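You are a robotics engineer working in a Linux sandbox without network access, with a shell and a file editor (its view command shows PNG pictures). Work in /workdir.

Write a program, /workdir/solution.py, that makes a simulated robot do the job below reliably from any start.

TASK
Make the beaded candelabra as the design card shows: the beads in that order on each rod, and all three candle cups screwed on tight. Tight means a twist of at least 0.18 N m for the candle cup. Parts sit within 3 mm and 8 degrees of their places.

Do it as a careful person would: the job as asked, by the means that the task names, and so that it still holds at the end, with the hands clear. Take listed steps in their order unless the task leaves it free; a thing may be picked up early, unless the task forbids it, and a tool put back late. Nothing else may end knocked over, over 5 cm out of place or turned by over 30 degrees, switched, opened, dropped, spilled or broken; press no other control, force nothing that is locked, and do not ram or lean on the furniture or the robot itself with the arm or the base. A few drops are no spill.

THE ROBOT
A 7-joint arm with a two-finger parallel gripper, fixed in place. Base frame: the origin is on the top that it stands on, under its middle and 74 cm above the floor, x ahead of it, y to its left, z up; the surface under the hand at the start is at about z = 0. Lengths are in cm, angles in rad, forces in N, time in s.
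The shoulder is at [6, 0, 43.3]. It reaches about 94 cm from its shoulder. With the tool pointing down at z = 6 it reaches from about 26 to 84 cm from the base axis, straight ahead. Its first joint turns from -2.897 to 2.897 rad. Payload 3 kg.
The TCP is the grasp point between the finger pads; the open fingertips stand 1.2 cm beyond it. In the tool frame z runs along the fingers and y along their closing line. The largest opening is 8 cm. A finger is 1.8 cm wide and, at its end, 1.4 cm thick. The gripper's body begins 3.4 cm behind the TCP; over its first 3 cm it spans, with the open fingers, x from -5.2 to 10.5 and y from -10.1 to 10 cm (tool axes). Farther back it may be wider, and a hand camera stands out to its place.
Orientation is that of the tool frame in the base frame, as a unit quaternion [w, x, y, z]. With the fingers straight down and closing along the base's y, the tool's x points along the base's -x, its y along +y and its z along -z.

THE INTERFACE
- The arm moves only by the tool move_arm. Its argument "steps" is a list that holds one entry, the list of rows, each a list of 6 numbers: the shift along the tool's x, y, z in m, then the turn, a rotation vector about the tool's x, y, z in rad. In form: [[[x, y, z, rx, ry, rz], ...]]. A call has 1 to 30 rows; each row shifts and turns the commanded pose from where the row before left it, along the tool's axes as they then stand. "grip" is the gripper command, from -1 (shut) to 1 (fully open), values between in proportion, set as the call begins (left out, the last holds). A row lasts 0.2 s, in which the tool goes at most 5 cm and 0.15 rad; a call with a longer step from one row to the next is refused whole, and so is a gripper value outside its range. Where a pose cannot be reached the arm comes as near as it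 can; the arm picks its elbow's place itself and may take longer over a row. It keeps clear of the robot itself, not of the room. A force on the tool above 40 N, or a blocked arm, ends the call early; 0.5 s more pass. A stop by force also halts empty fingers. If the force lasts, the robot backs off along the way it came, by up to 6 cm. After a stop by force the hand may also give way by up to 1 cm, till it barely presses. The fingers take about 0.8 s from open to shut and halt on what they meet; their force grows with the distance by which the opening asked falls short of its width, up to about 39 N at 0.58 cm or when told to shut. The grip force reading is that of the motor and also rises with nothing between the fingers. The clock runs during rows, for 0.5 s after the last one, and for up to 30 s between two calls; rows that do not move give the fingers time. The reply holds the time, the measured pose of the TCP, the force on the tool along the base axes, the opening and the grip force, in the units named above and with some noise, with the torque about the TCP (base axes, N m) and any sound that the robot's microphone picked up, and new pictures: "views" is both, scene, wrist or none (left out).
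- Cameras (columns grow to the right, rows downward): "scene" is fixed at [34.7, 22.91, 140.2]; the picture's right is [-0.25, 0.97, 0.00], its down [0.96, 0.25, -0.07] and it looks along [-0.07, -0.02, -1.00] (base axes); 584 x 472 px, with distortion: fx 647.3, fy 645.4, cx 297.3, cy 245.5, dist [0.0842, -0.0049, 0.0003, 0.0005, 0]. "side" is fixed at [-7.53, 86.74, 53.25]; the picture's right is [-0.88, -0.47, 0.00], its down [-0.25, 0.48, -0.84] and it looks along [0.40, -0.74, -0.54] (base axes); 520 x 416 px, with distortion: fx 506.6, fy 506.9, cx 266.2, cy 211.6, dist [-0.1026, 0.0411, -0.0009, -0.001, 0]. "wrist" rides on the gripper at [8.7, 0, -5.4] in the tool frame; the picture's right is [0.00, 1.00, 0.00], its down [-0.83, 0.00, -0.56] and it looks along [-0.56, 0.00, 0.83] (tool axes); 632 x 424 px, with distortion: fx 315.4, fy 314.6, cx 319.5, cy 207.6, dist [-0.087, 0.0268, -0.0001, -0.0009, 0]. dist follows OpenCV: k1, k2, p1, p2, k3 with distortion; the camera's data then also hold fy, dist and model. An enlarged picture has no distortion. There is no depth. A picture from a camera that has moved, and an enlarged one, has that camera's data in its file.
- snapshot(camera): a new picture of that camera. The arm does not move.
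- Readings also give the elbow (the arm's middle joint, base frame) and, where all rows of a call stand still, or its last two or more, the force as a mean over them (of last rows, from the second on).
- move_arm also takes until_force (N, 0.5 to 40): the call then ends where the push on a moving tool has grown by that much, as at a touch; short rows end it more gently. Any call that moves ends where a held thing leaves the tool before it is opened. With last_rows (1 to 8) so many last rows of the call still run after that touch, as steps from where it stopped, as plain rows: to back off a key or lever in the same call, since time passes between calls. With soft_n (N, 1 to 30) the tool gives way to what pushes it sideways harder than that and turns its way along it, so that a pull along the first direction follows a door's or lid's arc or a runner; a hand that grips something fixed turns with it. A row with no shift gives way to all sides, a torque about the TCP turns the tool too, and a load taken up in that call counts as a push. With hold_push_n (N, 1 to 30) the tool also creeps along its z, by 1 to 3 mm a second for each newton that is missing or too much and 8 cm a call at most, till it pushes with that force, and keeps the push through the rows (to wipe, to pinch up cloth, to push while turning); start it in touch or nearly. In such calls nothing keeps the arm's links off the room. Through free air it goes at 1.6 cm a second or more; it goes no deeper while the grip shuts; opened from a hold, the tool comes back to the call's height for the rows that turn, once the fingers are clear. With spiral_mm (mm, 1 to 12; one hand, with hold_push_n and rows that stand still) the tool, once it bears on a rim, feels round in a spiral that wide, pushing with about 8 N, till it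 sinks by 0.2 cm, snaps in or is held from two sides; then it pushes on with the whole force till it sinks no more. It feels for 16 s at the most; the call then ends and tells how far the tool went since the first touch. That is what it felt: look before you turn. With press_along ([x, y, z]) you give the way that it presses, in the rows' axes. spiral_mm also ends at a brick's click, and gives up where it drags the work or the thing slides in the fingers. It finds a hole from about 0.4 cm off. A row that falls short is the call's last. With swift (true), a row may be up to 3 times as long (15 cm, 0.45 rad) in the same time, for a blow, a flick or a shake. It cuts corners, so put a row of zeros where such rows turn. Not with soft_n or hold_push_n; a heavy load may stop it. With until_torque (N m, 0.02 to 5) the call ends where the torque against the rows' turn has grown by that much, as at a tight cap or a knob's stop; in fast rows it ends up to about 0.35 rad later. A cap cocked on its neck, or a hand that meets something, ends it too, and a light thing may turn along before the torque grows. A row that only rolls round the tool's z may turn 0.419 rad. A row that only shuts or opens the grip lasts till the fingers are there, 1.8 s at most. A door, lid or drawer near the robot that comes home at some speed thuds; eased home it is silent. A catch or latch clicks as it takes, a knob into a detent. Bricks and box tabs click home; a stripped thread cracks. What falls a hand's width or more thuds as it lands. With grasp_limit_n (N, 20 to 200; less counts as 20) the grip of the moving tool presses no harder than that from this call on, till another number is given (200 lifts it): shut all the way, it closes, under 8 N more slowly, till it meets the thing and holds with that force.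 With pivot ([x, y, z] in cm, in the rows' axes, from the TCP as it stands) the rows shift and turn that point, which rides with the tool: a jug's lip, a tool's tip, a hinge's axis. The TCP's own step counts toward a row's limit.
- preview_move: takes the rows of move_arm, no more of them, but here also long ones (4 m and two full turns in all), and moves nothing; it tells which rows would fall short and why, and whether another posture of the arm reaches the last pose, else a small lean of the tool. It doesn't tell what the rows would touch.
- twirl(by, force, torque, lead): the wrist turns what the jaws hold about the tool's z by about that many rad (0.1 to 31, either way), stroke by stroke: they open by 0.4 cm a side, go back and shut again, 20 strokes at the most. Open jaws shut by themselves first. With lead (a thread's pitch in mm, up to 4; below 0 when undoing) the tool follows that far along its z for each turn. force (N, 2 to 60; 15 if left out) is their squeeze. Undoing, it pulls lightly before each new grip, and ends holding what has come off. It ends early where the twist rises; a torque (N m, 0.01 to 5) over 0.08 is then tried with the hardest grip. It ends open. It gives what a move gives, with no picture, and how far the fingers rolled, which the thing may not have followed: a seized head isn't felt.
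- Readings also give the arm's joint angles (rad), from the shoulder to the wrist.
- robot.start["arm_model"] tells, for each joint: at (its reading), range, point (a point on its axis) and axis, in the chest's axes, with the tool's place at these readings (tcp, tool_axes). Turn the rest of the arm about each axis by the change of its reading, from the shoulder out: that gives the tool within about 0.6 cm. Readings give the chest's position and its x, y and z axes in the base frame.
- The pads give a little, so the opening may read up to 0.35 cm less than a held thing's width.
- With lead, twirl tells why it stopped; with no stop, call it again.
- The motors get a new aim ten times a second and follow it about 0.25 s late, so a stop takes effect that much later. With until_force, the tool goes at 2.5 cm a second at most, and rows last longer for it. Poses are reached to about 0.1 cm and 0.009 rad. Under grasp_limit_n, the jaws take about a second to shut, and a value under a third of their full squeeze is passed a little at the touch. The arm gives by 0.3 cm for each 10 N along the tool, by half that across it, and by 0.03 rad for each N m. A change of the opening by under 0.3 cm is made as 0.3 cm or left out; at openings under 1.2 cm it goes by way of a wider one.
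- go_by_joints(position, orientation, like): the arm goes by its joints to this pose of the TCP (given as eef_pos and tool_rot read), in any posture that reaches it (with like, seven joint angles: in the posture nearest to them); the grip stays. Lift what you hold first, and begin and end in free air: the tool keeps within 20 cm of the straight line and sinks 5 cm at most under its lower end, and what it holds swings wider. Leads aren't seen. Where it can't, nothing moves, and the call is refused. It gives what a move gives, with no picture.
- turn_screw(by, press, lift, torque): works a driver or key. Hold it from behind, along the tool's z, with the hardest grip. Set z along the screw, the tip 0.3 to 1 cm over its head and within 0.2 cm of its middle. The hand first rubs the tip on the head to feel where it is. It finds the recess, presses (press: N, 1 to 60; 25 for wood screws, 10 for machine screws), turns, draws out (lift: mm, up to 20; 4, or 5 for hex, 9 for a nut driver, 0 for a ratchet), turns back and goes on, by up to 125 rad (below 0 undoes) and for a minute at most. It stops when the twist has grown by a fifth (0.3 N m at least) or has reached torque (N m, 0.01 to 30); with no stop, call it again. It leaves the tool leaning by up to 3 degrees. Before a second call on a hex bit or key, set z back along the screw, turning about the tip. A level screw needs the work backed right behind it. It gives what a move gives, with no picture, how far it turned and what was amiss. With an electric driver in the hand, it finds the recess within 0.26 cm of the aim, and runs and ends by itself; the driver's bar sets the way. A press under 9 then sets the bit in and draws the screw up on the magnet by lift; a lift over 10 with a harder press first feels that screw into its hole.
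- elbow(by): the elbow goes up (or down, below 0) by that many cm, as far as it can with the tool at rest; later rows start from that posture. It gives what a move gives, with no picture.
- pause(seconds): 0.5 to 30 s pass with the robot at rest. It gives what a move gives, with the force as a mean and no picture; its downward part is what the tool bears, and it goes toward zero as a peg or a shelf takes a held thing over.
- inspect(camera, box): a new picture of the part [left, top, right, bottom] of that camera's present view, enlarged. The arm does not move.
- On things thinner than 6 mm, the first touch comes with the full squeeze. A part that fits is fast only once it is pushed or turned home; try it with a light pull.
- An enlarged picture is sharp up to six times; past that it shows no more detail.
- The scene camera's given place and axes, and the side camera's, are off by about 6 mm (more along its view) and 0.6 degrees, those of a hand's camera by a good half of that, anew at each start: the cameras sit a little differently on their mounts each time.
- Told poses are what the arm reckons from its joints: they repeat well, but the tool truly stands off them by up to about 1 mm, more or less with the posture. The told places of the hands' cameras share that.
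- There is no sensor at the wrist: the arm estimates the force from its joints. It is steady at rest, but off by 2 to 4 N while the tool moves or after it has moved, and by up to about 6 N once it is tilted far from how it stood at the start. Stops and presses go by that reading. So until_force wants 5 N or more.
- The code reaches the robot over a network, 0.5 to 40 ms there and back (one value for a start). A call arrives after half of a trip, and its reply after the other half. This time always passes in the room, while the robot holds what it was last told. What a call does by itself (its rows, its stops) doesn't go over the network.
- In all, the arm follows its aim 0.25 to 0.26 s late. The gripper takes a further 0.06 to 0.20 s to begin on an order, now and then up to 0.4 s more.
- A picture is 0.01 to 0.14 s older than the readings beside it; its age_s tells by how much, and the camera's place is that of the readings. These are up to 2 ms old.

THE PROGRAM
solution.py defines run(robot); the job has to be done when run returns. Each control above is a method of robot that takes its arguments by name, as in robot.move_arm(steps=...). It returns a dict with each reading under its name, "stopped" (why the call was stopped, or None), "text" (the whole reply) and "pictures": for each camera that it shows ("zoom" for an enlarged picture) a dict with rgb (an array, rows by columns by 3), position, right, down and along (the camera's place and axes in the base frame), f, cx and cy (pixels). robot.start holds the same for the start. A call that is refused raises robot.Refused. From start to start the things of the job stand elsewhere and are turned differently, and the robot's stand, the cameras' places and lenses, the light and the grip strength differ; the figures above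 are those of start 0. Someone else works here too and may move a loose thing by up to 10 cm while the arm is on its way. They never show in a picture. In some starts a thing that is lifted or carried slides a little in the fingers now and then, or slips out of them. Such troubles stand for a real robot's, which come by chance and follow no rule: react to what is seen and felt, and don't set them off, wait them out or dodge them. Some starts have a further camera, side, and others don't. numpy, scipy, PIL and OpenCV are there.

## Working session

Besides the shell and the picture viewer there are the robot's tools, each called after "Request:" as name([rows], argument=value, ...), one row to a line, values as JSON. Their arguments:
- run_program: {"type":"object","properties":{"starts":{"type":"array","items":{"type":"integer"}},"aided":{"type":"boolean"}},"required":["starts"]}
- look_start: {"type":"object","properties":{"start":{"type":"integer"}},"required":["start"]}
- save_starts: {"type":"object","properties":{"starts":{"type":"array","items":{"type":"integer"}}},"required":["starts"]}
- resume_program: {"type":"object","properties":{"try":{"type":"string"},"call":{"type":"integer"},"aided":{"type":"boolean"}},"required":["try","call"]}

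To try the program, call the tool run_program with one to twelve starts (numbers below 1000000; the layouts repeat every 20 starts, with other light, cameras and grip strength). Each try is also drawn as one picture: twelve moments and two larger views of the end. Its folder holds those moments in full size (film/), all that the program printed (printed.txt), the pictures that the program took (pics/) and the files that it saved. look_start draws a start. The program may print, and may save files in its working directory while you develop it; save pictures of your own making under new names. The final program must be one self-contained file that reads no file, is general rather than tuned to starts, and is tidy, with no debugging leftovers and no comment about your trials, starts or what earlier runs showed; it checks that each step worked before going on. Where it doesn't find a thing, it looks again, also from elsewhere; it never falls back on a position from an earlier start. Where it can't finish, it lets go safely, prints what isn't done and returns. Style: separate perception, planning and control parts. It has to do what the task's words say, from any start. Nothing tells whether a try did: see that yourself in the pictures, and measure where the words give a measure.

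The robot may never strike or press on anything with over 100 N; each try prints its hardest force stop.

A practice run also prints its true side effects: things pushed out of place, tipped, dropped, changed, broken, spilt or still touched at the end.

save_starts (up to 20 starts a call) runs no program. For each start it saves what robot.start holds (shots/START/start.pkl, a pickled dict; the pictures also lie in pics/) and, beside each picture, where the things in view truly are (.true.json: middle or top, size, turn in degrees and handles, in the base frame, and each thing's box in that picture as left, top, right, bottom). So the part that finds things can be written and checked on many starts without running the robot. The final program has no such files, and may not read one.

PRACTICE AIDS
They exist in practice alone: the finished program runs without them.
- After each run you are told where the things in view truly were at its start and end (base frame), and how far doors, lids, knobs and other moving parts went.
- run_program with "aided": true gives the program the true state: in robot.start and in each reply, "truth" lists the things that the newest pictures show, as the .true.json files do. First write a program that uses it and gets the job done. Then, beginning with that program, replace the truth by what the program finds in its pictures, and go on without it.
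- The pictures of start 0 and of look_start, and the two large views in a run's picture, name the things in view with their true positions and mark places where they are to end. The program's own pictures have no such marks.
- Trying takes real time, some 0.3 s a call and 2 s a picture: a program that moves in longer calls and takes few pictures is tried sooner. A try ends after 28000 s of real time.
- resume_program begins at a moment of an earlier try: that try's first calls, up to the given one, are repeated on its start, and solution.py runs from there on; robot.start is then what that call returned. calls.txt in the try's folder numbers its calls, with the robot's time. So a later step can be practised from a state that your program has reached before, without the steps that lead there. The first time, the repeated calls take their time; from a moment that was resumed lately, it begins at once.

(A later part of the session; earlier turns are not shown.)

View /workdir/tmp/m_scene_0.png

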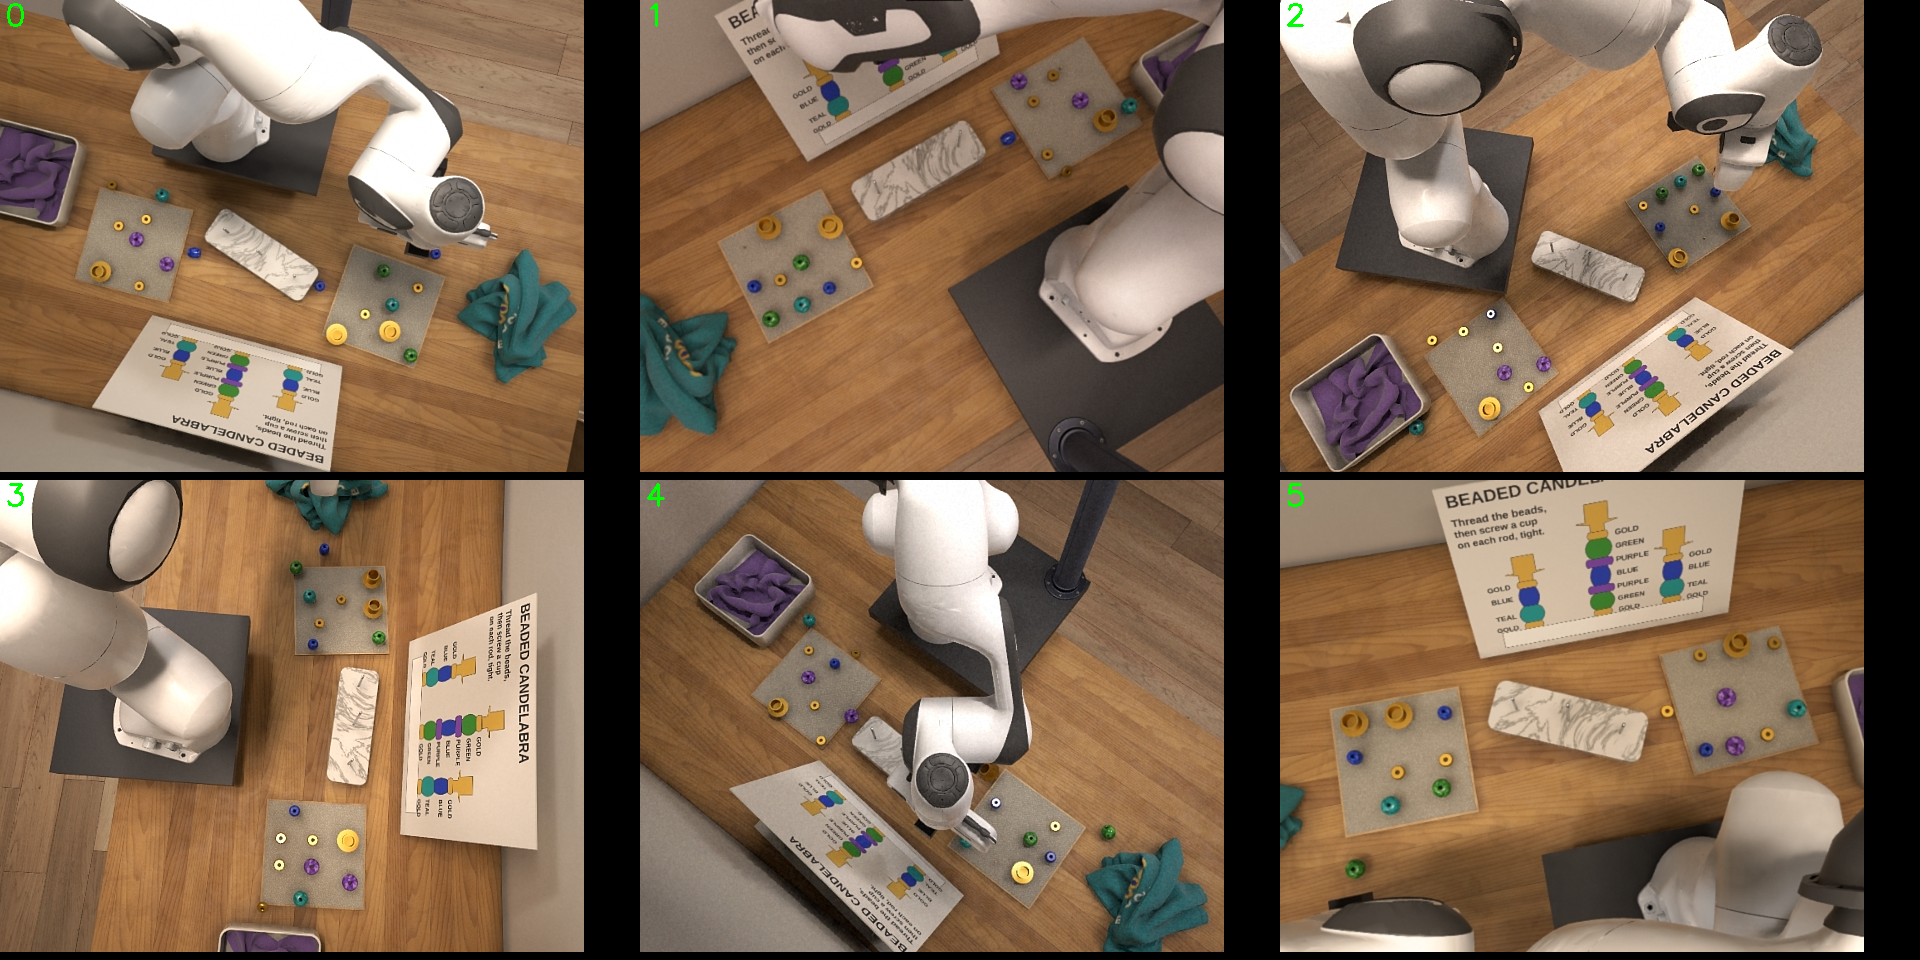

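View /workdir/tmp/m_scene_6.png

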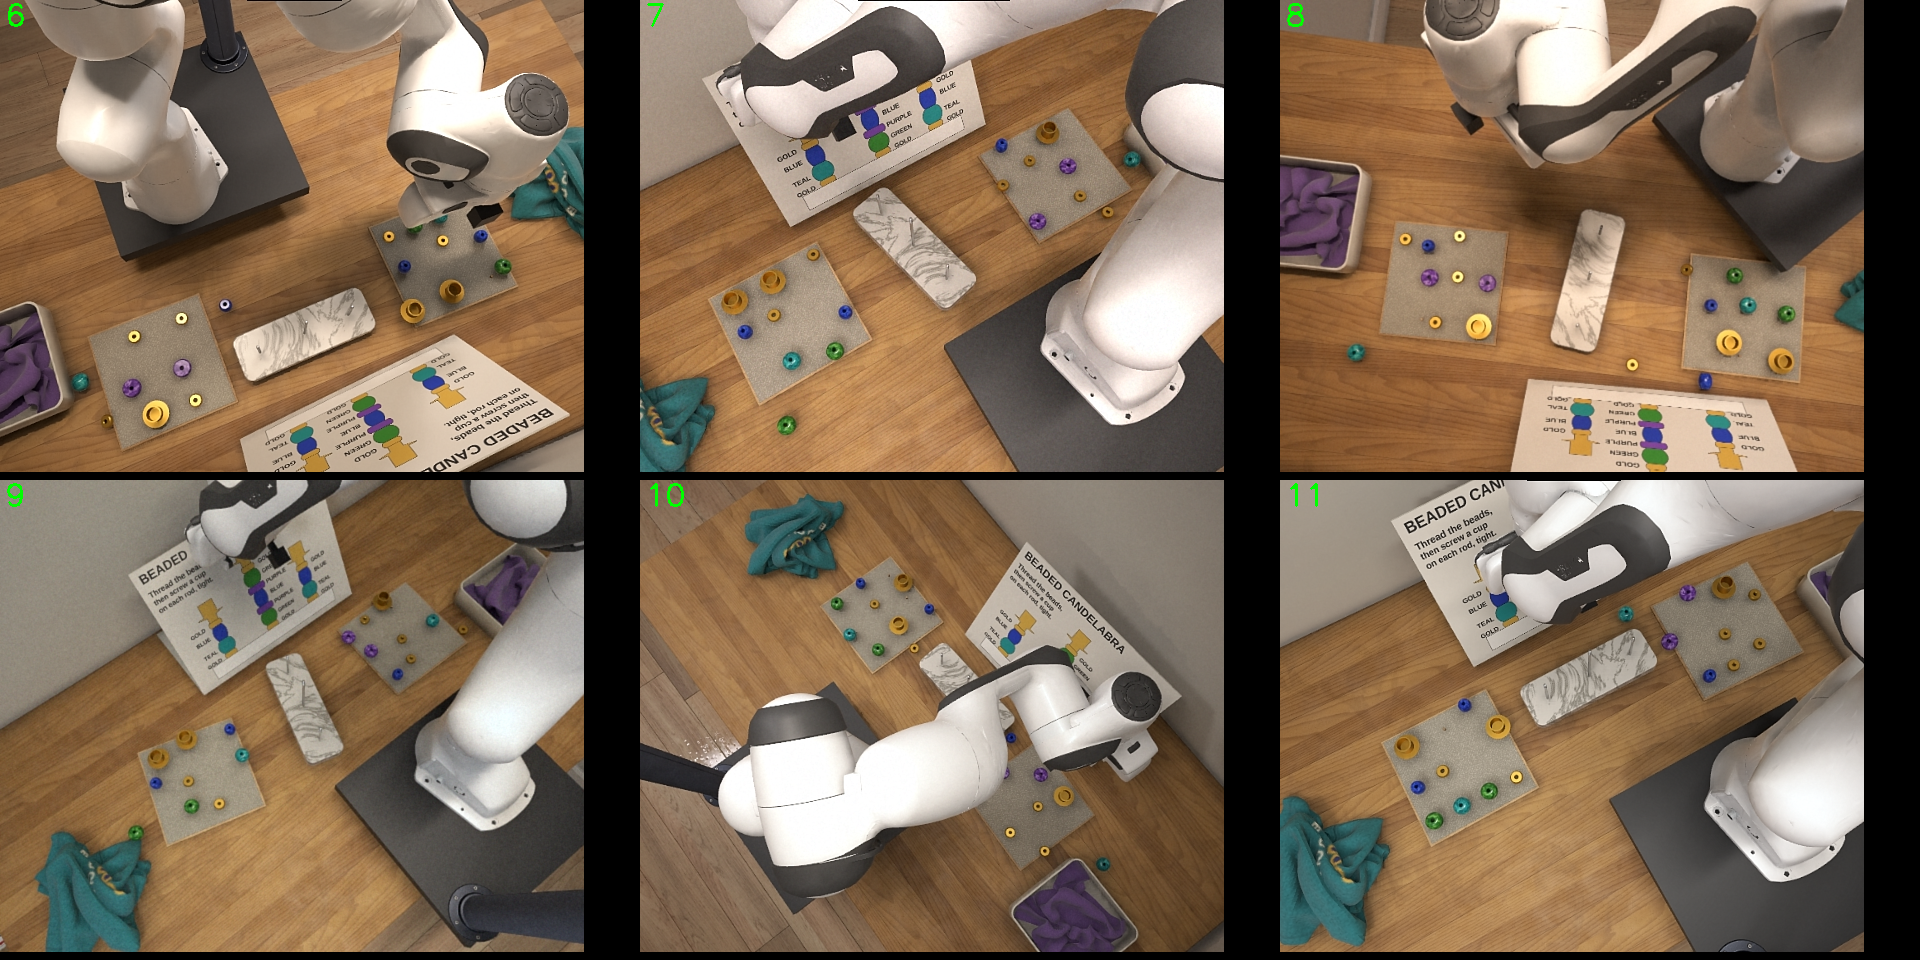

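View /workdir/tmp/m_scene_12.png

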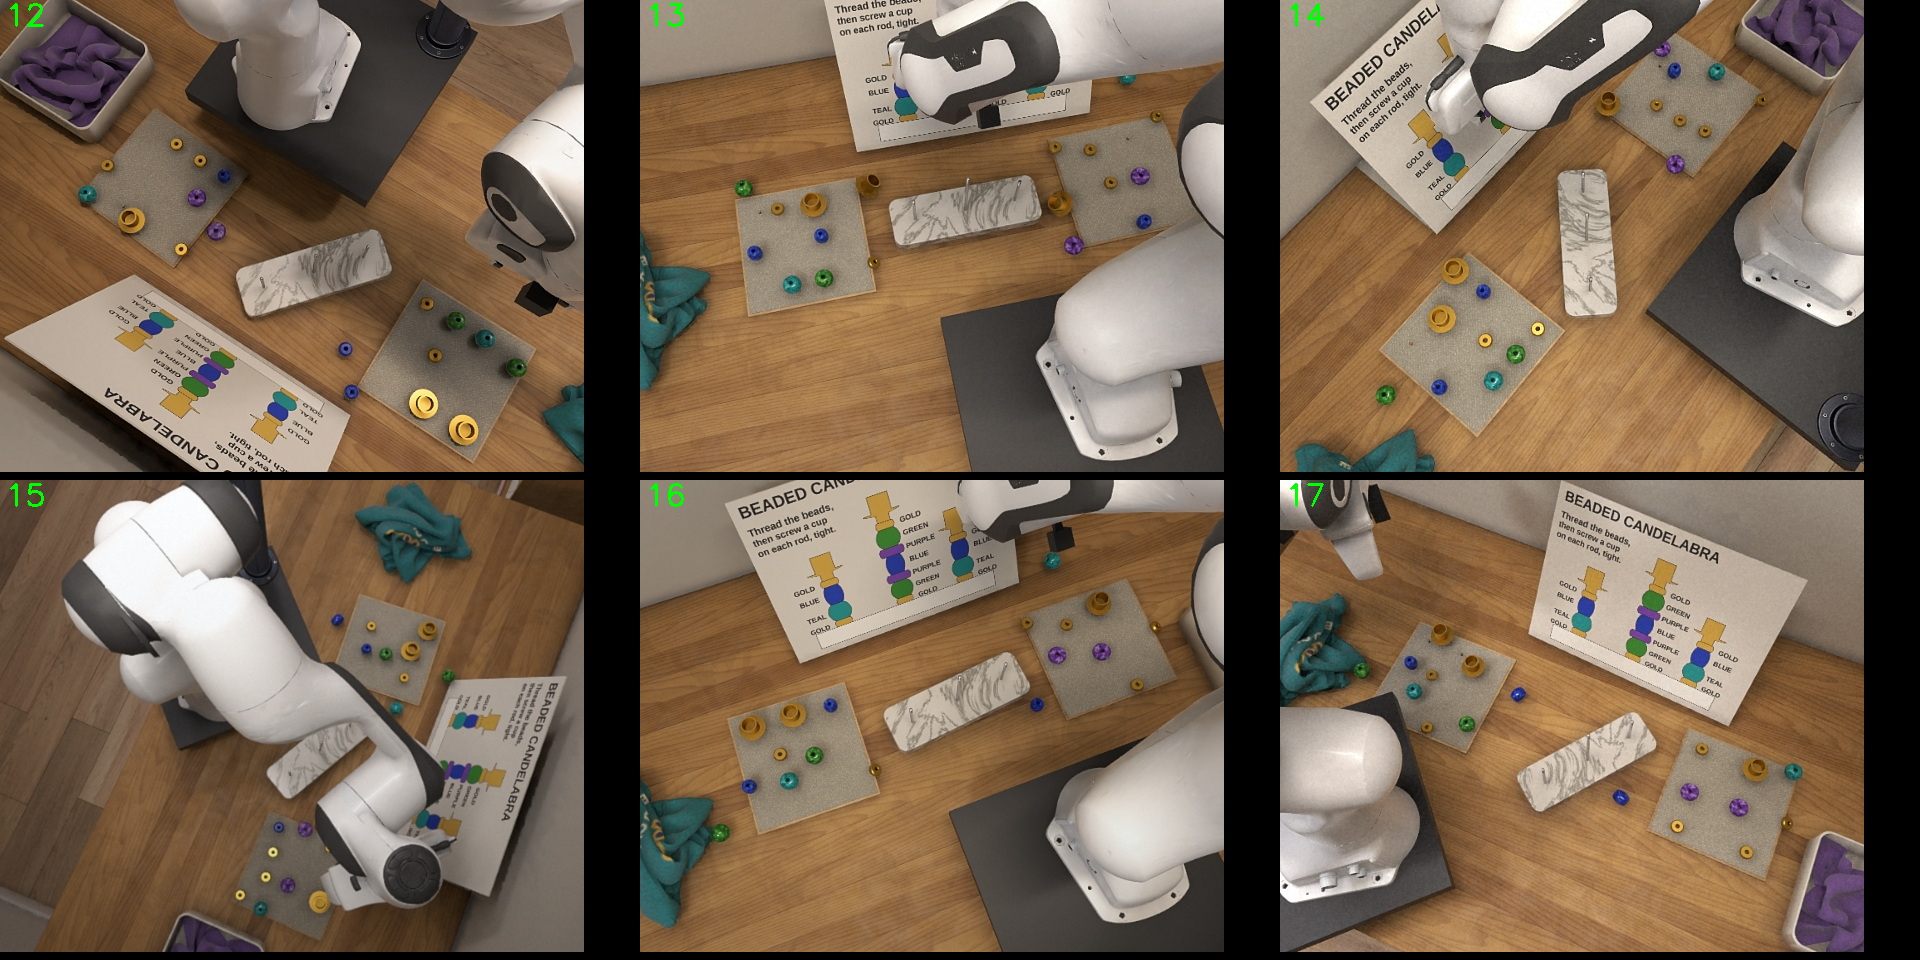

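```bash
cd /workdir; cat > tmp/truth.py <<'E'
import json,glob
def truth(s):
    T={}
    for f in glob.glob(f'/workdir/shots/{s}/pics/*.true.json'):
        for t in json.load(open(f))['things']:
            T[(t['name'],tuple(t['centre']) if 'centre' in t else str(t))]=t
    return list(T.values())
if __name__=='__main__':
  for s in range(20):
    T=truth(s)
    from collections import Counter
    print(s,dict(Counter(t['name'] for t in T)))
    for t in T:
        if 'bead' not in t['name'] or (t['tilt']>1 and t['tilt']<179): print('    ',{k:v for k,v in t.items() if k!='box'})
E
python3 tmp/truth.py
```

```text
0 {'candelabra base': 1, 'spacer bead': 6, 'round bead': 4, 'barrel bead': 3, 'disc bead': 2}
     {'name': 'candelabra base', 'centre': [29.0, 13.2, 7.5], 'size': [25.0, 8.4, 15.1], 'yaw': -109.0, 'tilt': 0, 'foot_top_z': [0.0, 15.1]}
     {'name': 'round bead', 'centre': [21.8, -10.7, 1.4], 'size': [3.0, 3.0, 2.5], 'yaw': -78.0, 'tilt': 15, 'foot_top_z': [-0.2, 3.1]}
     {'name': 'barrel bead', 'centre': [32.1, -0.9, 1.2], 'size': [2.4, 2.4, 2.6], 'yaw': -167.0, 'tilt': 85, 'foot_top_z': [-0.6, 3.0]}
     {'name': 'spacer bead', 'centre': [22.2, -21.9, 0.8], 'size': [2.3, 2.3, 0.9], 'yaw': -139.0, 'tilt': 22, 'foot_top_z': [-0.2, 1.8]}
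1 {'candelabra base': 1, 'spacer bead': 6, 'round bead': 4, 'barrel bead': 3, 'disc bead': 2}
     {'name': 'candelabra base', 'centre': [36.7, 14.6, 7.5], 'size': [25.0, 8.4, 15.1], 'yaw': -89.0, 'tilt': 0, 'foot_top_z': [0.0, 15.1]}
     {'name': 'barrel bead', 'centre': [33.8, -3.0, 1.2], 'size': [2.4, 2.4, 2.6], 'yaw': -168.0, 'tilt': 95, 'foot_top_z': [-0.4, 2.8]}
     {'name': 'spacer bead', 'centre': [22.9, -9.1, 0.9], 'size': [2.3, 2.3, 0.9], 'yaw': 0.0, 'tilt': 38, 'foot_top_z': [-0.1, 2.0]}
2 {'candelabra base': 1, 'spacer bead': 6, 'round bead': 4, 'barrel bead': 3, 'disc bead': 2}
     {'name': 'candelabra base', 'centre': [30.8, -3.6, 7.5], 'size': [25.0, 8.4, 15.1], 'yaw': -14.0, 'tilt': 0, 'foot_top_z': [0.0, 15.1]}
3 {'candelabra base': 1, 'spacer bead': 6, 'round bead': 4, 'barrel bead': 3, 'disc bead': 2}
     {'name': 'candelabra base', 'centre': [37.9, 2.2, 7.5], 'size': [25.0, 8.4, 15.1], 'yaw': 86.0, 'tilt': 0, 'foot_top_z': [0.0, 15.1]}
     {'name': 'spacer bead', 'centre': [22.1, -35.9, 0.9], 'size': [2.3, 2.3, 0.9], 'yaw': 169.0, 'tilt': 36, 'foot_top_z': [-0.3, 2.1]}
4 {'candelabra base': 1, 'spacer bead': 6, 'round bead': 4, 'barrel bead': 3, 'disc bead': 2}
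     {'name': 'candelabra base', 'centre': [35.6, 13.0, 7.5], 'size': [25.0, 8.4, 15.1], 'yaw': -93.0, 'tilt': 0, 'foot_top_z': [0.0, 15.1]}
     {'name': 'round bead', 'centre': [22.3, -25.5, 1.4], 'size': [3.0, 3.0, 2.5], 'yaw': -75.0, 'tilt': 9, 'foot_top_z': [-0.2, 2.9]}
     {'name': 'spacer bead', 'centre': [22.0, -12.0, 0.7], 'size': [2.3, 2.3, 0.9], 'yaw': 171.0, 'tilt': 19, 'foot_top_z': [-0.1, 1.6]}
     {'name': 'round bead', 'centre': [21.4, 55.4, 1.5], 'size': [3.0, 3.0, 2.5], 'yaw': -64.0, 'tilt': 127, 'foot_top_z': [-0.9, 3.9]}
     {'name': 'disc bead', 'centre': [34.2, -3.2, 1.1], 'size': [3.2, 3.2, 1.1], 'yaw': 15.0, 'tilt': 27, 'foot_top_z': [-0.3, 2.5]}
5 {'candelabra base': 1, 'spacer bead': 6, 'round bead': 4, 'barrel bead': 3, 'disc bead': 2}
     {'name': 'candelabra base', 'centre': [34.5, 14.1, 7.5], 'size': [25.0, 8.4, 15.1], 'yaw': -114.0, 'tilt': 0, 'foot_top_z': [0.0, 15.1]}
6 {'candelabra base': 1, 'spacer bead': 6, 'round bead': 4, 'barrel bead': 3, 'disc bead': 2}
     {'name': 'candelabra base', 'centre': [37.5, 11.5, 7.5], 'size': [25.0, 8.4, 15.1], 'yaw': -89.0, 'tilt': 0, 'foot_top_z': [0.0, 15.1]}
     {'name': 'round bead', 'centre': [30.5, -27.3, 1.5], 'size': [3.0, 3.0, 2.5], 'yaw': -7.0, 'tilt': 90, 'foot_top_z': [-0.4, 3.3]}
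     {'name': 'spacer bead', 'centre': [38.3, -25.1, 0.8], 'size': [2.3, 2.3, 0.9], 'yaw': 133.0, 'tilt': 25, 'foot_top_z': [-0.3, 1.9]}
7 {'candelabra base': 1, 'spacer bead': 6, 'round bead': 4, 'barrel bead': 3, 'disc bead': 2}
     {'name': 'candelabra base', 'centre': [33.7, 16.3, 7.5], 'size': [25.0, 8.4, 15.1], 'yaw': -167.0, 'tilt': 0, 'foot_top_z': [0.0, 15.1]}
     {'name': 'round bead', 'centre': [28.0, -27.5, 1.5], 'size': [3.0, 3.0, 2.5], 'yaw': 10.0, 'tilt': 139, 'foot_top_z': [-0.7, 3.6]}
8 {'candelabra base': 1, 'spacer bead': 6, 'round bead': 4, 'barrel bead': 3, 'disc bead': 2}
     {'name': 'candelabra base', 'centre': [40.8, 1.8, 7.5], 'size': [25.0, 8.4, 15.1], 'yaw': -142.0, 'tilt': 0, 'foot_top_z': [0.0, 15.1]}
     {'name': 'barrel bead', 'centre': [35.9, 28.6, 1.2], 'size': [2.4, 2.4, 2.6], 'yaw': 135.0, 'tilt': 85, 'foot_top_z': [-0.4, 2.8]}
     {'name': 'spacer bead', 'centre': [25.6, 11.5, 0.9], 'size': [2.3, 2.3, 0.9], 'yaw': -5.0, 'tilt': 31, 'foot_top_z': [-0.3, 2.1]}
9 {'candelabra base': 1, 'spacer bead': 6, 'round bead': 4, 'barrel bead': 3, 'disc bead': 2}
     {'name': 'candelabra base', 'centre': [33.3, 14.6, 7.5], 'size': [25.0, 8.4, 15.1], 'yaw': 165.0, 'tilt': 0, 'foot_top_z': [0.0, 15.1]}
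10 {'candelabra base': 1, 'spacer bead': 6, 'round bead': 4, 'barrel bead': 3, 'disc bead': 2}
     {'name': 'candelabra base', 'centre': [37.6, 3.8, 7.5], 'size': [25.0, 8.4, 15.1], 'yaw': 94.0, 'tilt': 0, 'foot_top_z': [0.0, 15.1]}
     {'name': 'spacer bead', 'centre': [34.5, 19.6, 0.7], 'size': [2.3, 2.3, 0.9], 'yaw': -14.0, 'tilt': 21, 'foot_top_z': [-0.2, 1.7]}
11 {'candelabra base': 1, 'spacer bead': 6, 'round bead': 4, 'barrel bead': 3, 'disc bead': 2}
     {'name': 'candelabra base', 'centre': [36.4, 13.2, 7.5], 'size': [25.0, 8.4, 15.1], 'yaw': 90.0, 'tilt': 0, 'foot_top_z': [0.0, 15.1]}
     {'name': 'disc bead', 'centre': [35.4, -3.3, 1.1], 'size': [3.2, 3.2, 1.1], 'yaw': 71.0, 'tilt': 29, 'foot_top_z': [-0.3, 2.5]}
12 {'candelabra base': 1, 'spacer bead': 6, 'round bead': 4, 'barrel bead': 3, 'disc bead': 2}
     {'name': 'candelabra base', 'centre': [27.3, 20.0, 7.5], 'size': [25.0, 8.4, 15.1], 'yaw': 140.0, 'tilt': 0, 'foot_top_z': [0.0, 15.1]}
13 {'candelabra base': 1, 'spacer bead': 6, 'round bead': 4, 'barrel bead': 3, 'disc bead': 2}
     {'name': 'candelabra base', 'centre': [33.5, 13.5, 7.5], 'size': [25.0, 8.4, 15.1], 'yaw': -90.0, 'tilt': 0, 'foot_top_z': [0.0, 15.1]}
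     {'name': 'spacer bead', 'centre': [27.9, 30.1, 0.9], 'size': [2.3, 2.3, 0.9], 'yaw': -69.0, 'tilt': 34, 'foot_top_z': [-0.3, 2.1]}
     {'name': 'round bead', 'centre': [45.2, 49.5, 1.4], 'size': [3.0, 3.0, 2.5], 'yaw': 50.0, 'tilt': 13, 'foot_top_z': [-0.3, 3.1]}
     {'name': 'disc bead', 'centre': [24.2, -3.0, 0.9], 'size': [3.2, 3.2, 1.1], 'yaw': -1.0, 'tilt': 13, 'foot_top_z': [-0.1, 1.8]}
14 {'candelabra base': 1, 'spacer bead': 6, 'round bead': 4, 'barrel bead': 3, 'disc bead': 2}
     {'name': 'candelabra base', 'centre': [29.7, 17.1, 7.5], 'size': [25.0, 8.4, 15.1], 'yaw': -47.0, 'tilt': 0, 'foot_top_z': [0.0, 15.1]}
     {'name': 'spacer bead', 'centre': [22.5, -22.7, 0.9], 'size': [2.3, 2.3, 0.9], 'yaw': 122.0, 'tilt': 29, 'foot_top_z': [-0.3, 2.0]}
     {'name': 'disc bead', 'centre': [26.8, -3.4, 1.2], 'size': [3.2, 3.2, 1.1], 'yaw': 139.0, 'tilt': 33, 'foot_top_z': [-0.5, 2.9]}
15 {'candelabra base': 1, 'spacer bead': 6, 'round bead': 4, 'barrel bead': 3, 'disc bead': 2}
     {'name': 'candelabra base', 'centre': [25.2, 14.7, 7.5], 'size': [25.0, 8.4, 15.1], 'yaw': 108.0, 'tilt': 0, 'foot_top_z': [0.0, 15.1]}
     {'name': 'round bead', 'centre': [22.7, 34.2, 1.5], 'size': [3.0, 3.0, 2.5], 'yaw': 36.0, 'tilt': 68, 'foot_top_z': [-0.9, 3.9]}
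     {'name': 'barrel bead', 'centre': [-1.4, 30.0, 1.2], 'size': [2.4, 2.4, 2.6], 'yaw': -154.0, 'tilt': 95, 'foot_top_z': [-0.6, 3.0]}
     {'name': 'round bead', 'centre': [20.3, 47.9, 1.5], 'size': [3.0, 3.0, 2.5], 'yaw': -60.0, 'tilt': 139, 'foot_top_z': [-0.7, 3.6]}
16 {'candelabra base': 1, 'spacer bead': 6, 'round bead': 4, 'barrel bead': 3, 'disc bead': 2}
     {'name': 'candelabra base', 'centre': [32.6, 13.0, 7.5], 'size': [25.0, 8.4, 15.1], 'yaw': -84.0, 'tilt': 0, 'foot_top_z': [0.0, 15.1]}
     {'name': 'spacer bead', 'centre': [26.6, 30.1, 0.9], 'size': [2.3, 2.3, 0.9], 'yaw': 71.0, 'tilt': 38, 'foot_top_z': [-0.3, 2.1]}
     {'name': 'round bead', 'centre': [51.4, -12.9, 1.5], 'size': [3.0, 3.0, 2.5], 'yaw': 54.0, 'tilt': 53, 'foot_top_z': [-0.7, 3.7]}
     {'name': 'spacer bead', 'centre': [33.2, -24.8, 0.9], 'size': [2.3, 2.3, 0.9], 'yaw': 141.0, 'tilt': 36, 'foot_top_z': [-0.4, 2.2]}
     {'name': 'round bead', 'centre': [25.6, 56.8, 1.5], 'size': [3.0, 3.0, 2.5], 'yaw': -49.0, 'tilt': 128, 'foot_top_z': [-1.0, 3.9]}
17 {}
18 {'candelabra base': 1, 'spacer bead': 6, 'round bead': 4, 'barrel bead': 3, 'disc bead': 2}
     {'name': 'candelabra base', 'centre': [40.5, 1.2, 7.5], 'size': [25.0, 8.4, 15.1], 'yaw': -36.0, 'tilt': 0, 'foot_top_z': [0.0, 15.1]}
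19 {'candelabra base': 1, 'spacer bead': 6, 'round bead': 4, 'barrel bead': 3, 'disc bead': 2}
     {'name': 'candelabra base', 'centre': [36.4, 3.7, 7.5], 'size': [25.0, 8.4, 15.1], 'yaw': -90.0, 'tilt': 0, 'foot_top_z': [0.0, 15.1]}
     {'name': 'round bead', 'centre': [23.0, 42.8, 1.3], 'size': [3.0, 3.0, 2.5], 'yaw': 2.0, 'tilt': 6, 'foot_top_z': [-0.1, 2.8]}
     {'name': 'disc bead', 'centre': [42.7, -12.3, 0.9], 'size': [3.2, 3.2, 1.1], 'yaw': -157.0, 'tilt': 15, 'foot_top_z': [-0.2, 1.9]}
     {'name': 'disc bead', 'centre': [33.5, -13.0, 1.0], 'size': [3.2, 3.2, 1.1], 'yaw': 30.0, 'tilt': 23, 'foot_top_z': [-0.3, 2.4]}
```

```bash
cd /workdir; mkdir -p dev; cat > dev/lib0.py <<'E'
import numpy as np, cv2, pickle, time
from scipy.spatial.transform import Rotation as Rot
def q2R(q): return Rot.from_quat([q[1],q[2],q[3],q[0]]).as_matrix()
def R2q(R):
    q=Rot.from_matrix(R).as_quat(); return [q[3],q[0],q[1],q[2]]
def down(yaw,pitch=0.0):
    R0=np.diag([-1.,1,-1])
    return Rot.from_euler('z',yaw).as_matrix()@R0@Rot.from_euler('y',pitch).as_matrix()
class A:
    def __init__(s,robot):
        s.r=robot; s.last=robot.start; s.log=[]
    @property
    def p(s): return np.array(s.last['eef_pos'])
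    @property
    def R(s): return q2R(s.last['tool_rot'])
    def go(s,p,R=None,step=4.5,**kw):
        p=np.array(p,float); R=s.R if R is None else R
        p0,R0=s.p,s.R
        rv=Rot.from_matrix(R0.T@R).as_rotvec()
        n=int(max(1,np.ceil(np.linalg.norm(p-p0)/step),np.ceil(np.linalg.norm(rv)/0.14)))
        rows=[];Rc=R0
        for i in range(n):
            rows.append(list(Rc.T@(p-p0)/n/100)+list(rv/n)); Rc=Rc@Rot.from_rotvec(rv/n).as_matrix()
        rows=[[float(x) for x in r] for r in rows]
        for i in range(0,n,30):
            s.last=s.r.move_arm(steps=[rows[i:i+30]],**kw)
        print('go',p.round(2),'->',s.last['eef_pos'],'rot err',np.round(Rot.from_matrix(R.T@s.R).as_rotvec(),4),s.last['stopped'],s.last['ft_force'],s.last['joint angles'],s.last['clock'])
        return s.last
    def snap(s,name,cam='wrist',box=None):
        t=time.time()
        r=s.r.snapshot(camera=cam) if box is None else s.r.inspect(camera=cam,box=[float(b) for b in box])
        pic=list(r['pictures'].values())[0]
        cv2.imwrite(name+'.png',pic['rgb'][:,:,::-1])
        d=dict(pic); d['eef_pos']=s.last['eef_pos']; d['tool_rot']=s.last['tool_rot']; d['gap']=s.last['finger_gap']; d['truth']=r.get('truth')
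        pickle.dump(d,open(name+'.pkl','wb'))
        print(name,pic['rgb'].shape,{k:v for k,v in pic.items() if k!='rgb'},list(r.keys()),round(time.time()-t,2))
        return pic
def proj(pic,P):
    d=np.array(P)-pic['position']; x=d@pic['right']/(d@pic['along']); y=d@pic['down']/(d@pic['along'])
    k=pic.get('dist',np.zeros(5)); r2=x*x+y*y; g=1+k[0]*r2+k[1]*r2*r2
    return np.array([pic['cx']+pic['f']*x*g,pic['cy']+pic.get('fy',pic['f'])*y*g])
def view_pose(target,yaw,pitch,dist):
    R=down(yaw,pitch); al=R@np.array([-0.56,0,0.83]); cam=np.array(target)-al*dist
    return cam-R@np.array([8.7,0,-5.4]),R
E
cat dev/lib0.py > solution.py; cat >> solution.py <<'E'
def run(robot):
    a=A(robot)
    print(robot.start['truth'])
    a.go([30,35,30],down(0))
    p,R=view_pose([36,38,2],0,0,20); a.go(p,R)
    pic=a.snap('mat')
    for n,P in dict(cup=[37,42.5,2],sp=[35.9,37.7,1.3],rd=[32.5,42.7,2.1],br=[32.4,26.9,1.3]).items():
        u=proj(pic,P); a.snap(n,box=[u[0]-60,u[1]-60,u[0]+60,u[1]+60])
    a.go(a.p+[0,0,15])
    p,R=view_pose([29,13.2,9],np.radians(-19),0,25); a.go(p,R)
    pic=a.snap('base')
    for i,k in enumerate([-1,0,1]):
        P=np.array([29,13.2,15 if k==0 else 10.5])+k*8.5*np.array([np.cos(np.radians(71)),np.sin(np.radians(71)),0])
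        u=proj(pic,P); a.snap('rod%d'%i,box=[u[0]-53,u[1]-35,u[0]+53,u[1]+35])
    a.snap('side1','side',box=[200,130,350,250])
    a.snap('side2','side',box=[100,210,200,310])
    a.snap('fing',box=[100,270,540,424])
    print(a.last['text'])
E
```

```text
(no output)
```

Request:
run_program(starts=[0], aided=true)

```text
start 0: the program ran to its end; ended at 8 s after 16 calls; force stops 0; side effects: none; picture: runs/002_start0/film.png
truly, at the start (base frame, cm): candelabra base middle [29.0, 13.2, 7.5], turned -109.0 degrees; spacer bead middle [35.9, 37.7, 1.3], turned -59.0 degrees; round bead middle [32.5, 42.7, 2.1], turned -85.0 degrees; barrel bead middle [19.7, 49.1, 1.3], turned -81.0 degrees; spacer bead middle [27.6, 47.2, 1.3], turned 99.0 degrees; spacer bead middle [27.6, -12.7, 1.3], turned -62.0 degrees; round bead middle [21.8, -10.7, 1.4], turned -78.0 degrees; barrel bead middle [32.1, -0.9, 1.2], turned -167.0 degrees; spacer bead middle [41.8, -10.4, 1.3], turned -56.0 degrees; spacer bead middle [22.2, -21.9, 0.8], turned -139.0 degrees; round bead middle [41.9, 48.9, 2.1], turned -179.0 degrees; disc bead middle [35.9, -6.0, 1.4], turned 71.0 degrees; barrel bead middle [32.4, 26.9, 1.3], turned -172.0 degrees; disc bead middle [32.3, -13.6, 1.4], turned 5.0 degrees; round bead middle [26.0, 39.2, 2.1], turned -76.0 degrees; spacer bead middle [30.4, -18.0, 1.3], turned 86.0 degrees
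truly, at the end (base frame, cm): candelabra base middle [29.0, 13.2, 7.5], turned -109.0 degrees; spacer bead middle [35.9, 37.7, 1.3], turned -59.0 degrees; round bead middle [32.5, 42.7, 2.1], turned -85.0 degrees; barrel bead middle [19.7, 49.1, 1.3], turned -81.0 degrees; spacer bead middle [27.6, 47.2, 1.3], turned 99.0 degrees; spacer bead middle [27.6, -12.7, 1.3], turned -62.0 degrees; round bead middle [21.8, -10.7, 1.4], turned -78.0 degrees; barrel bead middle [32.1, -0.9, 1.2], turned -167.0 degrees; spacer bead middle [41.8, -10.4, 1.3], turned -56.0 degrees; spacer bead middle [22.2, -21.9, 0.8], turned -139.0 degrees; round bead middle [41.9, 48.9, 2.1], turned -179.0 degrees; disc bead middle [35.9, -6.0, 1.4], turned 71.0 degrees; barrel bead middle [32.4, 26.9, 1.3], turned -172.0 degrees; disc bead middle [32.3, -13.6, 1.4], turned 5.0 degrees; round bead middle [26.0, 39.2, 2.1], turned -76.0 degrees; spacer bead middle [30.4, -18.0, 1.3], turned 86.0 degrees
0.7952, -0.221 ,  0.5646]), 'along': array([ 0.5436, -0.1526, -0.8253]), 'f': 1746.4, 'cx': 1326.1, 'cy': 251.0, 'age_s': 0.02} ['stopped', 'text', '5.54 times; it has an f, cx and cy of its own', 'truth', 'pictures'] 0.57
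rod1 (421, 632, 3) {'position': array([17.42, 21.86, 30.44]), 'right': array([ 0.2685,  0.9633, -0.0015]), 'down': array([ 0.7953, -0.2208,  0.5645]), 'along': array([ 0.5434, -0.1528, -0.8255]), 'f': 1838.3, 'cx': 790.9, 'cy': -10.9, 'age_s': 0.026} ['stopped', 'text', '5.83 times; it has an f, cx and cy of its own', 'truth', 'pictures'] 0.54
rod2 (421, 632, 3) {'position': array([17.43, 21.84, 30.44]), 'right': array([ 0.2684,  0.9633, -0.0017]), 'down': array([ 0.7956, -0.2208,  0.5642]), 'along': array([ 0.5431, -0.1529, -0.8256]), 'f': 1862.8, 'cx': 63.1, 'cy': 187.1, 'age_s': 0.033} ['stopped', 'text', '5.91 times; it has an f, cx and cy of its own', 'truth', 'pictures'] 0.46
side1 (417, 520, 3) {'position': array([-7.53, 86.74, 53.25]), 'right': array([-0.8814, -0.4724,  0.    ]), 'down': array([-0.2547,  0.4753, -0.8422]), 'along': array([ 0.3979, -0.7423, -0.5392]), 'f': 1747.4, 'cx': 229.2, 'cy': 283.4, 'age_s': 0.045} ['stopped', 'text', '3.45 times; it has an f, cx and cy of its own', 'truth', 'pictures'] 0.5
side2 (417, 520, 3) {'position': array([-7.53, 86.74, 53.25]), 'right': array([-0.8814, -0.4724,  0.    ]), 'down': array([-0.2547,  0.4753, -0.8422]), 'along': array([ 0.3979, -0.7423, -0.5392]), 'f': 2083.9, 'cx': 742.8, 'cy': 6.6, 'age_s': 0.075} ['stopped', 'text', '4.11 times; it has an f, cx and cy of its own', 'truth', 'pictures'] 0.48
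fing (421, 632, 3) {'position': array([17.43, 21.83, 30.44]), 'right': array([ 0.2684,  0.9633, -0.0021]), 'down': array([ 0.7958, -0.2206,  0.5639]), 'along': array([ 0.5428, -0.1531, -0.8258]), 'f': 424.4, 'cx': 314.2, 'cy': 104.5, 'age_s': 0.023} ['stopped', 'text', '1.35 times; it has an f, cx and cy of its own', 'truth', 'pictures'] 0.59
clock: 7.5
eef_pos: [25.79, 19.55, 25.04]
tool_rot: [0.002, 0.136, 0.991, -0.001]
ft_force: [0.2, 0.3, -0.8]
moment: [0.06, 0.23, -0.07]
finger_gap: 7.99
gripper_force: 0.1
joint angles: [0.024, -0.71, 1.049, 3.032, 0.942, 0.766, 0.436]
elbow: [-11.6, 6.7, 70.0]
out of reach, approached as far as the arm can: row 5 (row 5: the arm would meet the robot's body; short by 0.8 cm and 0.017 rad)
joints allow a turn about the tool's z of: [0.0, -4.014]
chest position: [-0.01, 0.0, 43.28]
chest axes: [[1.0, 0.0, 0.0], [0.0, 1.0, 0.0], [0.0, 0.0, 1.0]]
```

```bash
cd /workdir; ls runs runs/002_start0 runs/002_start0/*/; cut -c1-260 runs/002_start0/printed.txt | tail -n +2; cat runs/002_start0/calls.txt | cut -c1-200
```

```text
runs:
002_start0

runs/002_start0:
base.pkl
base.png
br.pkl
br.png
calls.txt
cup.pkl
cup.png
film
film.png
fing.pkl
fing.png
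mat.pkl
mat.png
pics
printed.txt
rd.pkl
rd.png
rod0.pkl
rod0.png
rod1.pkl
rod1.png
rod2.pkl
rod2.png
side1.pkl
side1.png
side2.pkl
side2.png
solution.py
sp.pkl
sp.png

runs/002_start0/film/:
00_0s.png
01_0s.png
02_0s.png
03_8s.png
04_8s.png
05_8s.png
06_8s.png
07_8s.png
08_8s.png
09_8s.png
10_8s.png
11_8s.png

runs/002_start0/pics/:
000_scene.json
000_scene.png
000_side.json
000_side.png
000_wrist.json
000_wrist.png
003_wrist.json
003_wrist.png
004_zoom.json
004_zoom.png
005_zoom.json
005_zoom.png
006_zoom.json
006_zoom.png
007_zoom.json
007_zoom.png
011_wrist.json
011_wrist.png
012_zoom.json
012_zoom.png
013_zoom.json
013_zoom.png
014_zoom.json
014_zoom.png
015_zoom.json
015_zoom.png
016_zoom.json
016_zoom.png
017_zoom.json
017_zoom.png
go [30. 35. 30.] -> [29.98, 34.97, 29.98] rot err [ 0.     0.002 -0.002] None [-0.1, -1.0, -0.5] [1.072, -0.152, -0.105, 2.627, -0.024, 0.667, 0.984] 1.3
go [33.5 38.  13.2] -> [33.63, 38.01, 13.27] rot err [ 0.002  0.002 -0.002] None [-0.3, -0.2, 0.9] [1.012, 0.415, -0.054, 2.463, 0.086, 0.267, 0.878] 2.6
mat (424, 632, 3) {'position': array([24.96, 37.99, 18.74]), 'right': array([-1.5e-03,  1.0e+00, -1.0e-04]), 'down': array([0.8279, 0.0014, 0.5608]), 'along': array([ 5.608e-01,  7.000e-04, -8.280e-01]), 'f': 315.4, 'cx': 319.5, 'cy': 207.6, 'fy': 314.6, 'dist
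cup (421, 632, 3) {'position': array([24.94, 37.97, 18.73]), 'right': array([-1.5e-03,  1.0e+00, -2.0e-04]), 'down': array([0.8279, 0.0013, 0.5608]), 'along': array([ 5.608e-01,  7.000e-04, -8.279e-01]), 'f': 1084.6, 'cx': 76.1, 'cy': 179.0, 'age_s': 0.032} ['
sp (421, 632, 3) {'position': array([24.94, 37.96, 18.72]), 'right': array([-1.4e-03,  1.0e+00, -1.0e-04]), 'down': array([0.8279, 0.0013, 0.5609]), 'along': array([ 5.609e-01,  7.000e-04, -8.279e-01]), 'f': 1097.4, 'cx': 332.3, 'cy': 249.7, 'age_s': 0.028} ['
rd (421, 632, 3) {'position': array([24.93, 37.96, 18.72]), 'right': array([-0.0014,  1.    , -0.    ]), 'down': array([0.8278, 0.0012, 0.561 ]), 'along': array([ 5.610e-01,  8.000e-04, -8.278e-01]), 'f': 1073.7, 'cx': 31.0, 'cy': 398.2, 'age_s': 0.025} ['stop
br (421, 632, 3) {'position': array([24.93, 37.96, 18.72]), 'right': array([-1.4e-03,  1.0e+00,  2.0e-04]), 'down': array([0.8277, 0.0011, 0.5612]), 'along': array([ 0.5612,  0.0009, -0.8277]), 'f': 1047.3, 'cx': 945.8, 'cy': 419.7, 'age_s': 0.022} ['stopped',
go [33.63 38.01 28.27] -> [33.47, 37.92, 28.26] rot err [-0.002 -0.002 -0.   ] None [0.1, -0.9, -1.0] [1.031, 0.007, -0.087, 2.496, 0.0, 0.639, 0.942] 4.1
go [23.99 14.93 24.35] -> [25.79, 19.55, 25.04] rot err [ 0.0013 -0.0043 -0.0588] None [0.2, 0.3, -0.8] [0.024, -0.71, 1.049, 3.032, 0.942, 0.766, 0.436] 7.5
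base (424, 632, 3) {'position': array([17.41, 21.87, 30.43]), 'right': array([ 0.2687,  0.9632, -0.001 ]), 'down': array([ 0.7951, -0.2212,  0.5646]), 'along': array([ 0.5436, -0.1525, -0.8254]), 'f': 315.4, 'cx': 319.5, 'cy': 207.6, 'fy': 314.6, 'dist': array
rod0 (421, 632, 3) {'position': array([17.41, 21.87, 30.44]), 'right': array([ 0.2685,  0.9633, -0.0012]), 'down': array([ 0.7952, -0.221 ,  0.5646]), 'along': array([ 0.5436, -0.1526, -0.8253]), 'f': 1746.4, 'cx': 1326.1, 'cy': 251.0, 'age_s': 0.02} ['stopped
rod1 (421, 632, 3) {'position': array([17.42, 21.86, 30.44]), 'right': array([ 0.2685,  0.9633, -0.0015]), 'down': array([ 0.7953, -0.2208,  0.5645]), 'along': array([ 0.5434, -0.1528, -0.8255]), 'f': 1838.3, 'cx': 790.9, 'cy': -10.9, 'age_s': 0.026} ['stopped
rod2 (421, 632, 3) {'position': array([17.43, 21.84, 30.44]), 'right': array([ 0.2684,  0.9633, -0.0017]), 'down': array([ 0.7956, -0.2208,  0.5642]), 'along': array([ 0.5431, -0.1529, -0.8256]), 'f': 1862.8, 'cx': 63.1, 'cy': 187.1, 'age_s': 0.033} ['stopped'
side1 (417, 520, 3) {'position': array([-7.53, 86.74, 53.25]), 'right': array([-0.8814, -0.4724,  0.    ]), 'down': array([-0.2547,  0.4753, -0.8422]), 'along': array([ 0.3979, -0.7423, -0.5392]), 'f': 1747.4, 'cx': 229.2, 'cy': 283.4, 'age_s': 0.045} ['stoppe
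side2 (417, 520, 3) {'position': array([-7.53, 86.74, 53.25]), 'right': array([-0.8814, -0.4724,  0.    ]), 'down': array([-0.2547,  0.4753, -0.8422]), 'along': array([ 0.3979, -0.7423, -0.5392]), 'f': 2083.9, 'cx': 742.8, 'cy': 6.6, 'age_s': 0.075} ['stopped'
fing (421, 632, 3) {'position': array([17.43, 21.83, 30.44]), 'right': array([ 0.2684,  0.9633, -0.0021]), 'down': array([ 0.7958, -0.2206,  0.5639]), 'along': array([ 0.5428, -0.1531, -0.8258]), 'f': 424.4, 'cx': 314.2, 'cy': 104.5, 'age_s': 0.023} ['stopped'
clock: 7.5
eef_pos: [25.79, 19.55, 25.04]
tool_rot: [0.002, 0.136, 0.991, -0.001]
ft_force: [0.2, 0.3, -0.8]
moment: [0.06, 0.23, -0.07]
finger_gap: 7.99
gripper_force: 0.1
joint angles: [0.024, -0.71, 1.049, 3.032, 0.942, 0.766, 0.436]
elbow: [-11.6, 6.7, 70.0]
out of reach, approached as far as the arm can: row 5 (row 5: the arm would meet the robot's body; short by 0.8 cm and 0.017 rad)
joints allow a turn about the tool's z of: [0.0, -4.014]
chest position: [-0.01, 0.0, 43.28]
chest axes: [[1.0, 0.0, 0.0], [0.0, 1.0, 0.0], [0.0, 0.0, 1.0]]
1 1.3 s move_arm
2 2.6 s move_arm
3 2.6 s snapshot
4 2.7 s inspect
5 2.7 s inspect
6 2.7 s inspect
7 2.8 s inspect
8 4.1 s move_arm
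9 7.5 s move_arm
10 7.5 s snapshot
11 7.5 s inspect
12 7.6 s inspect
13 7.6 s inspect
14 7.7 s inspect
15 7.7 s inspect
16 7.7 s inspect
```

```bash
cd /workdir; cat > dev/m.py <<'E'
import sys,cv2,numpy as np
# usage: m.py out ncols [scale] files...
out=sys.argv[1]; nc=int(sys.argv[2]); sc=float(sys.argv[3]); fs=sys.argv[4:]
ims=[cv2.imread(f) for f in fs]
ims=[cv2.resize(i,None,fx=sc,fy=sc,interpolation=cv2.INTER_AREA if sc<1 else cv2.INTER_CUBIC) for i in ims]
H=max(i.shape[0] for i in ims); W=max(i.shape[1] for i in ims)
nr=(len(ims)+nc-1)//nc
M=np.zeros((nr*H,nc*W,3),np.uint8)
for k,(i,f) in enumerate(zip(ims,fs)):
    y,x=k//nc*H,k%nc*W; M[y:y+i.shape[0],x:x+i.shape[1]]=i
    cv2.putText(M,f.split('/')[-1][:-4],(x+3,y+14),0,0.45,(0,255,0),1)
cv2.imwrite(out,M)
E
R=runs/002_start0; python3 dev/m.py tmp/a.png 3 1 $R/{mat,cup,sp,rd,br,base,rod0,rod1,side1}.png
```

```text
(no output)
```

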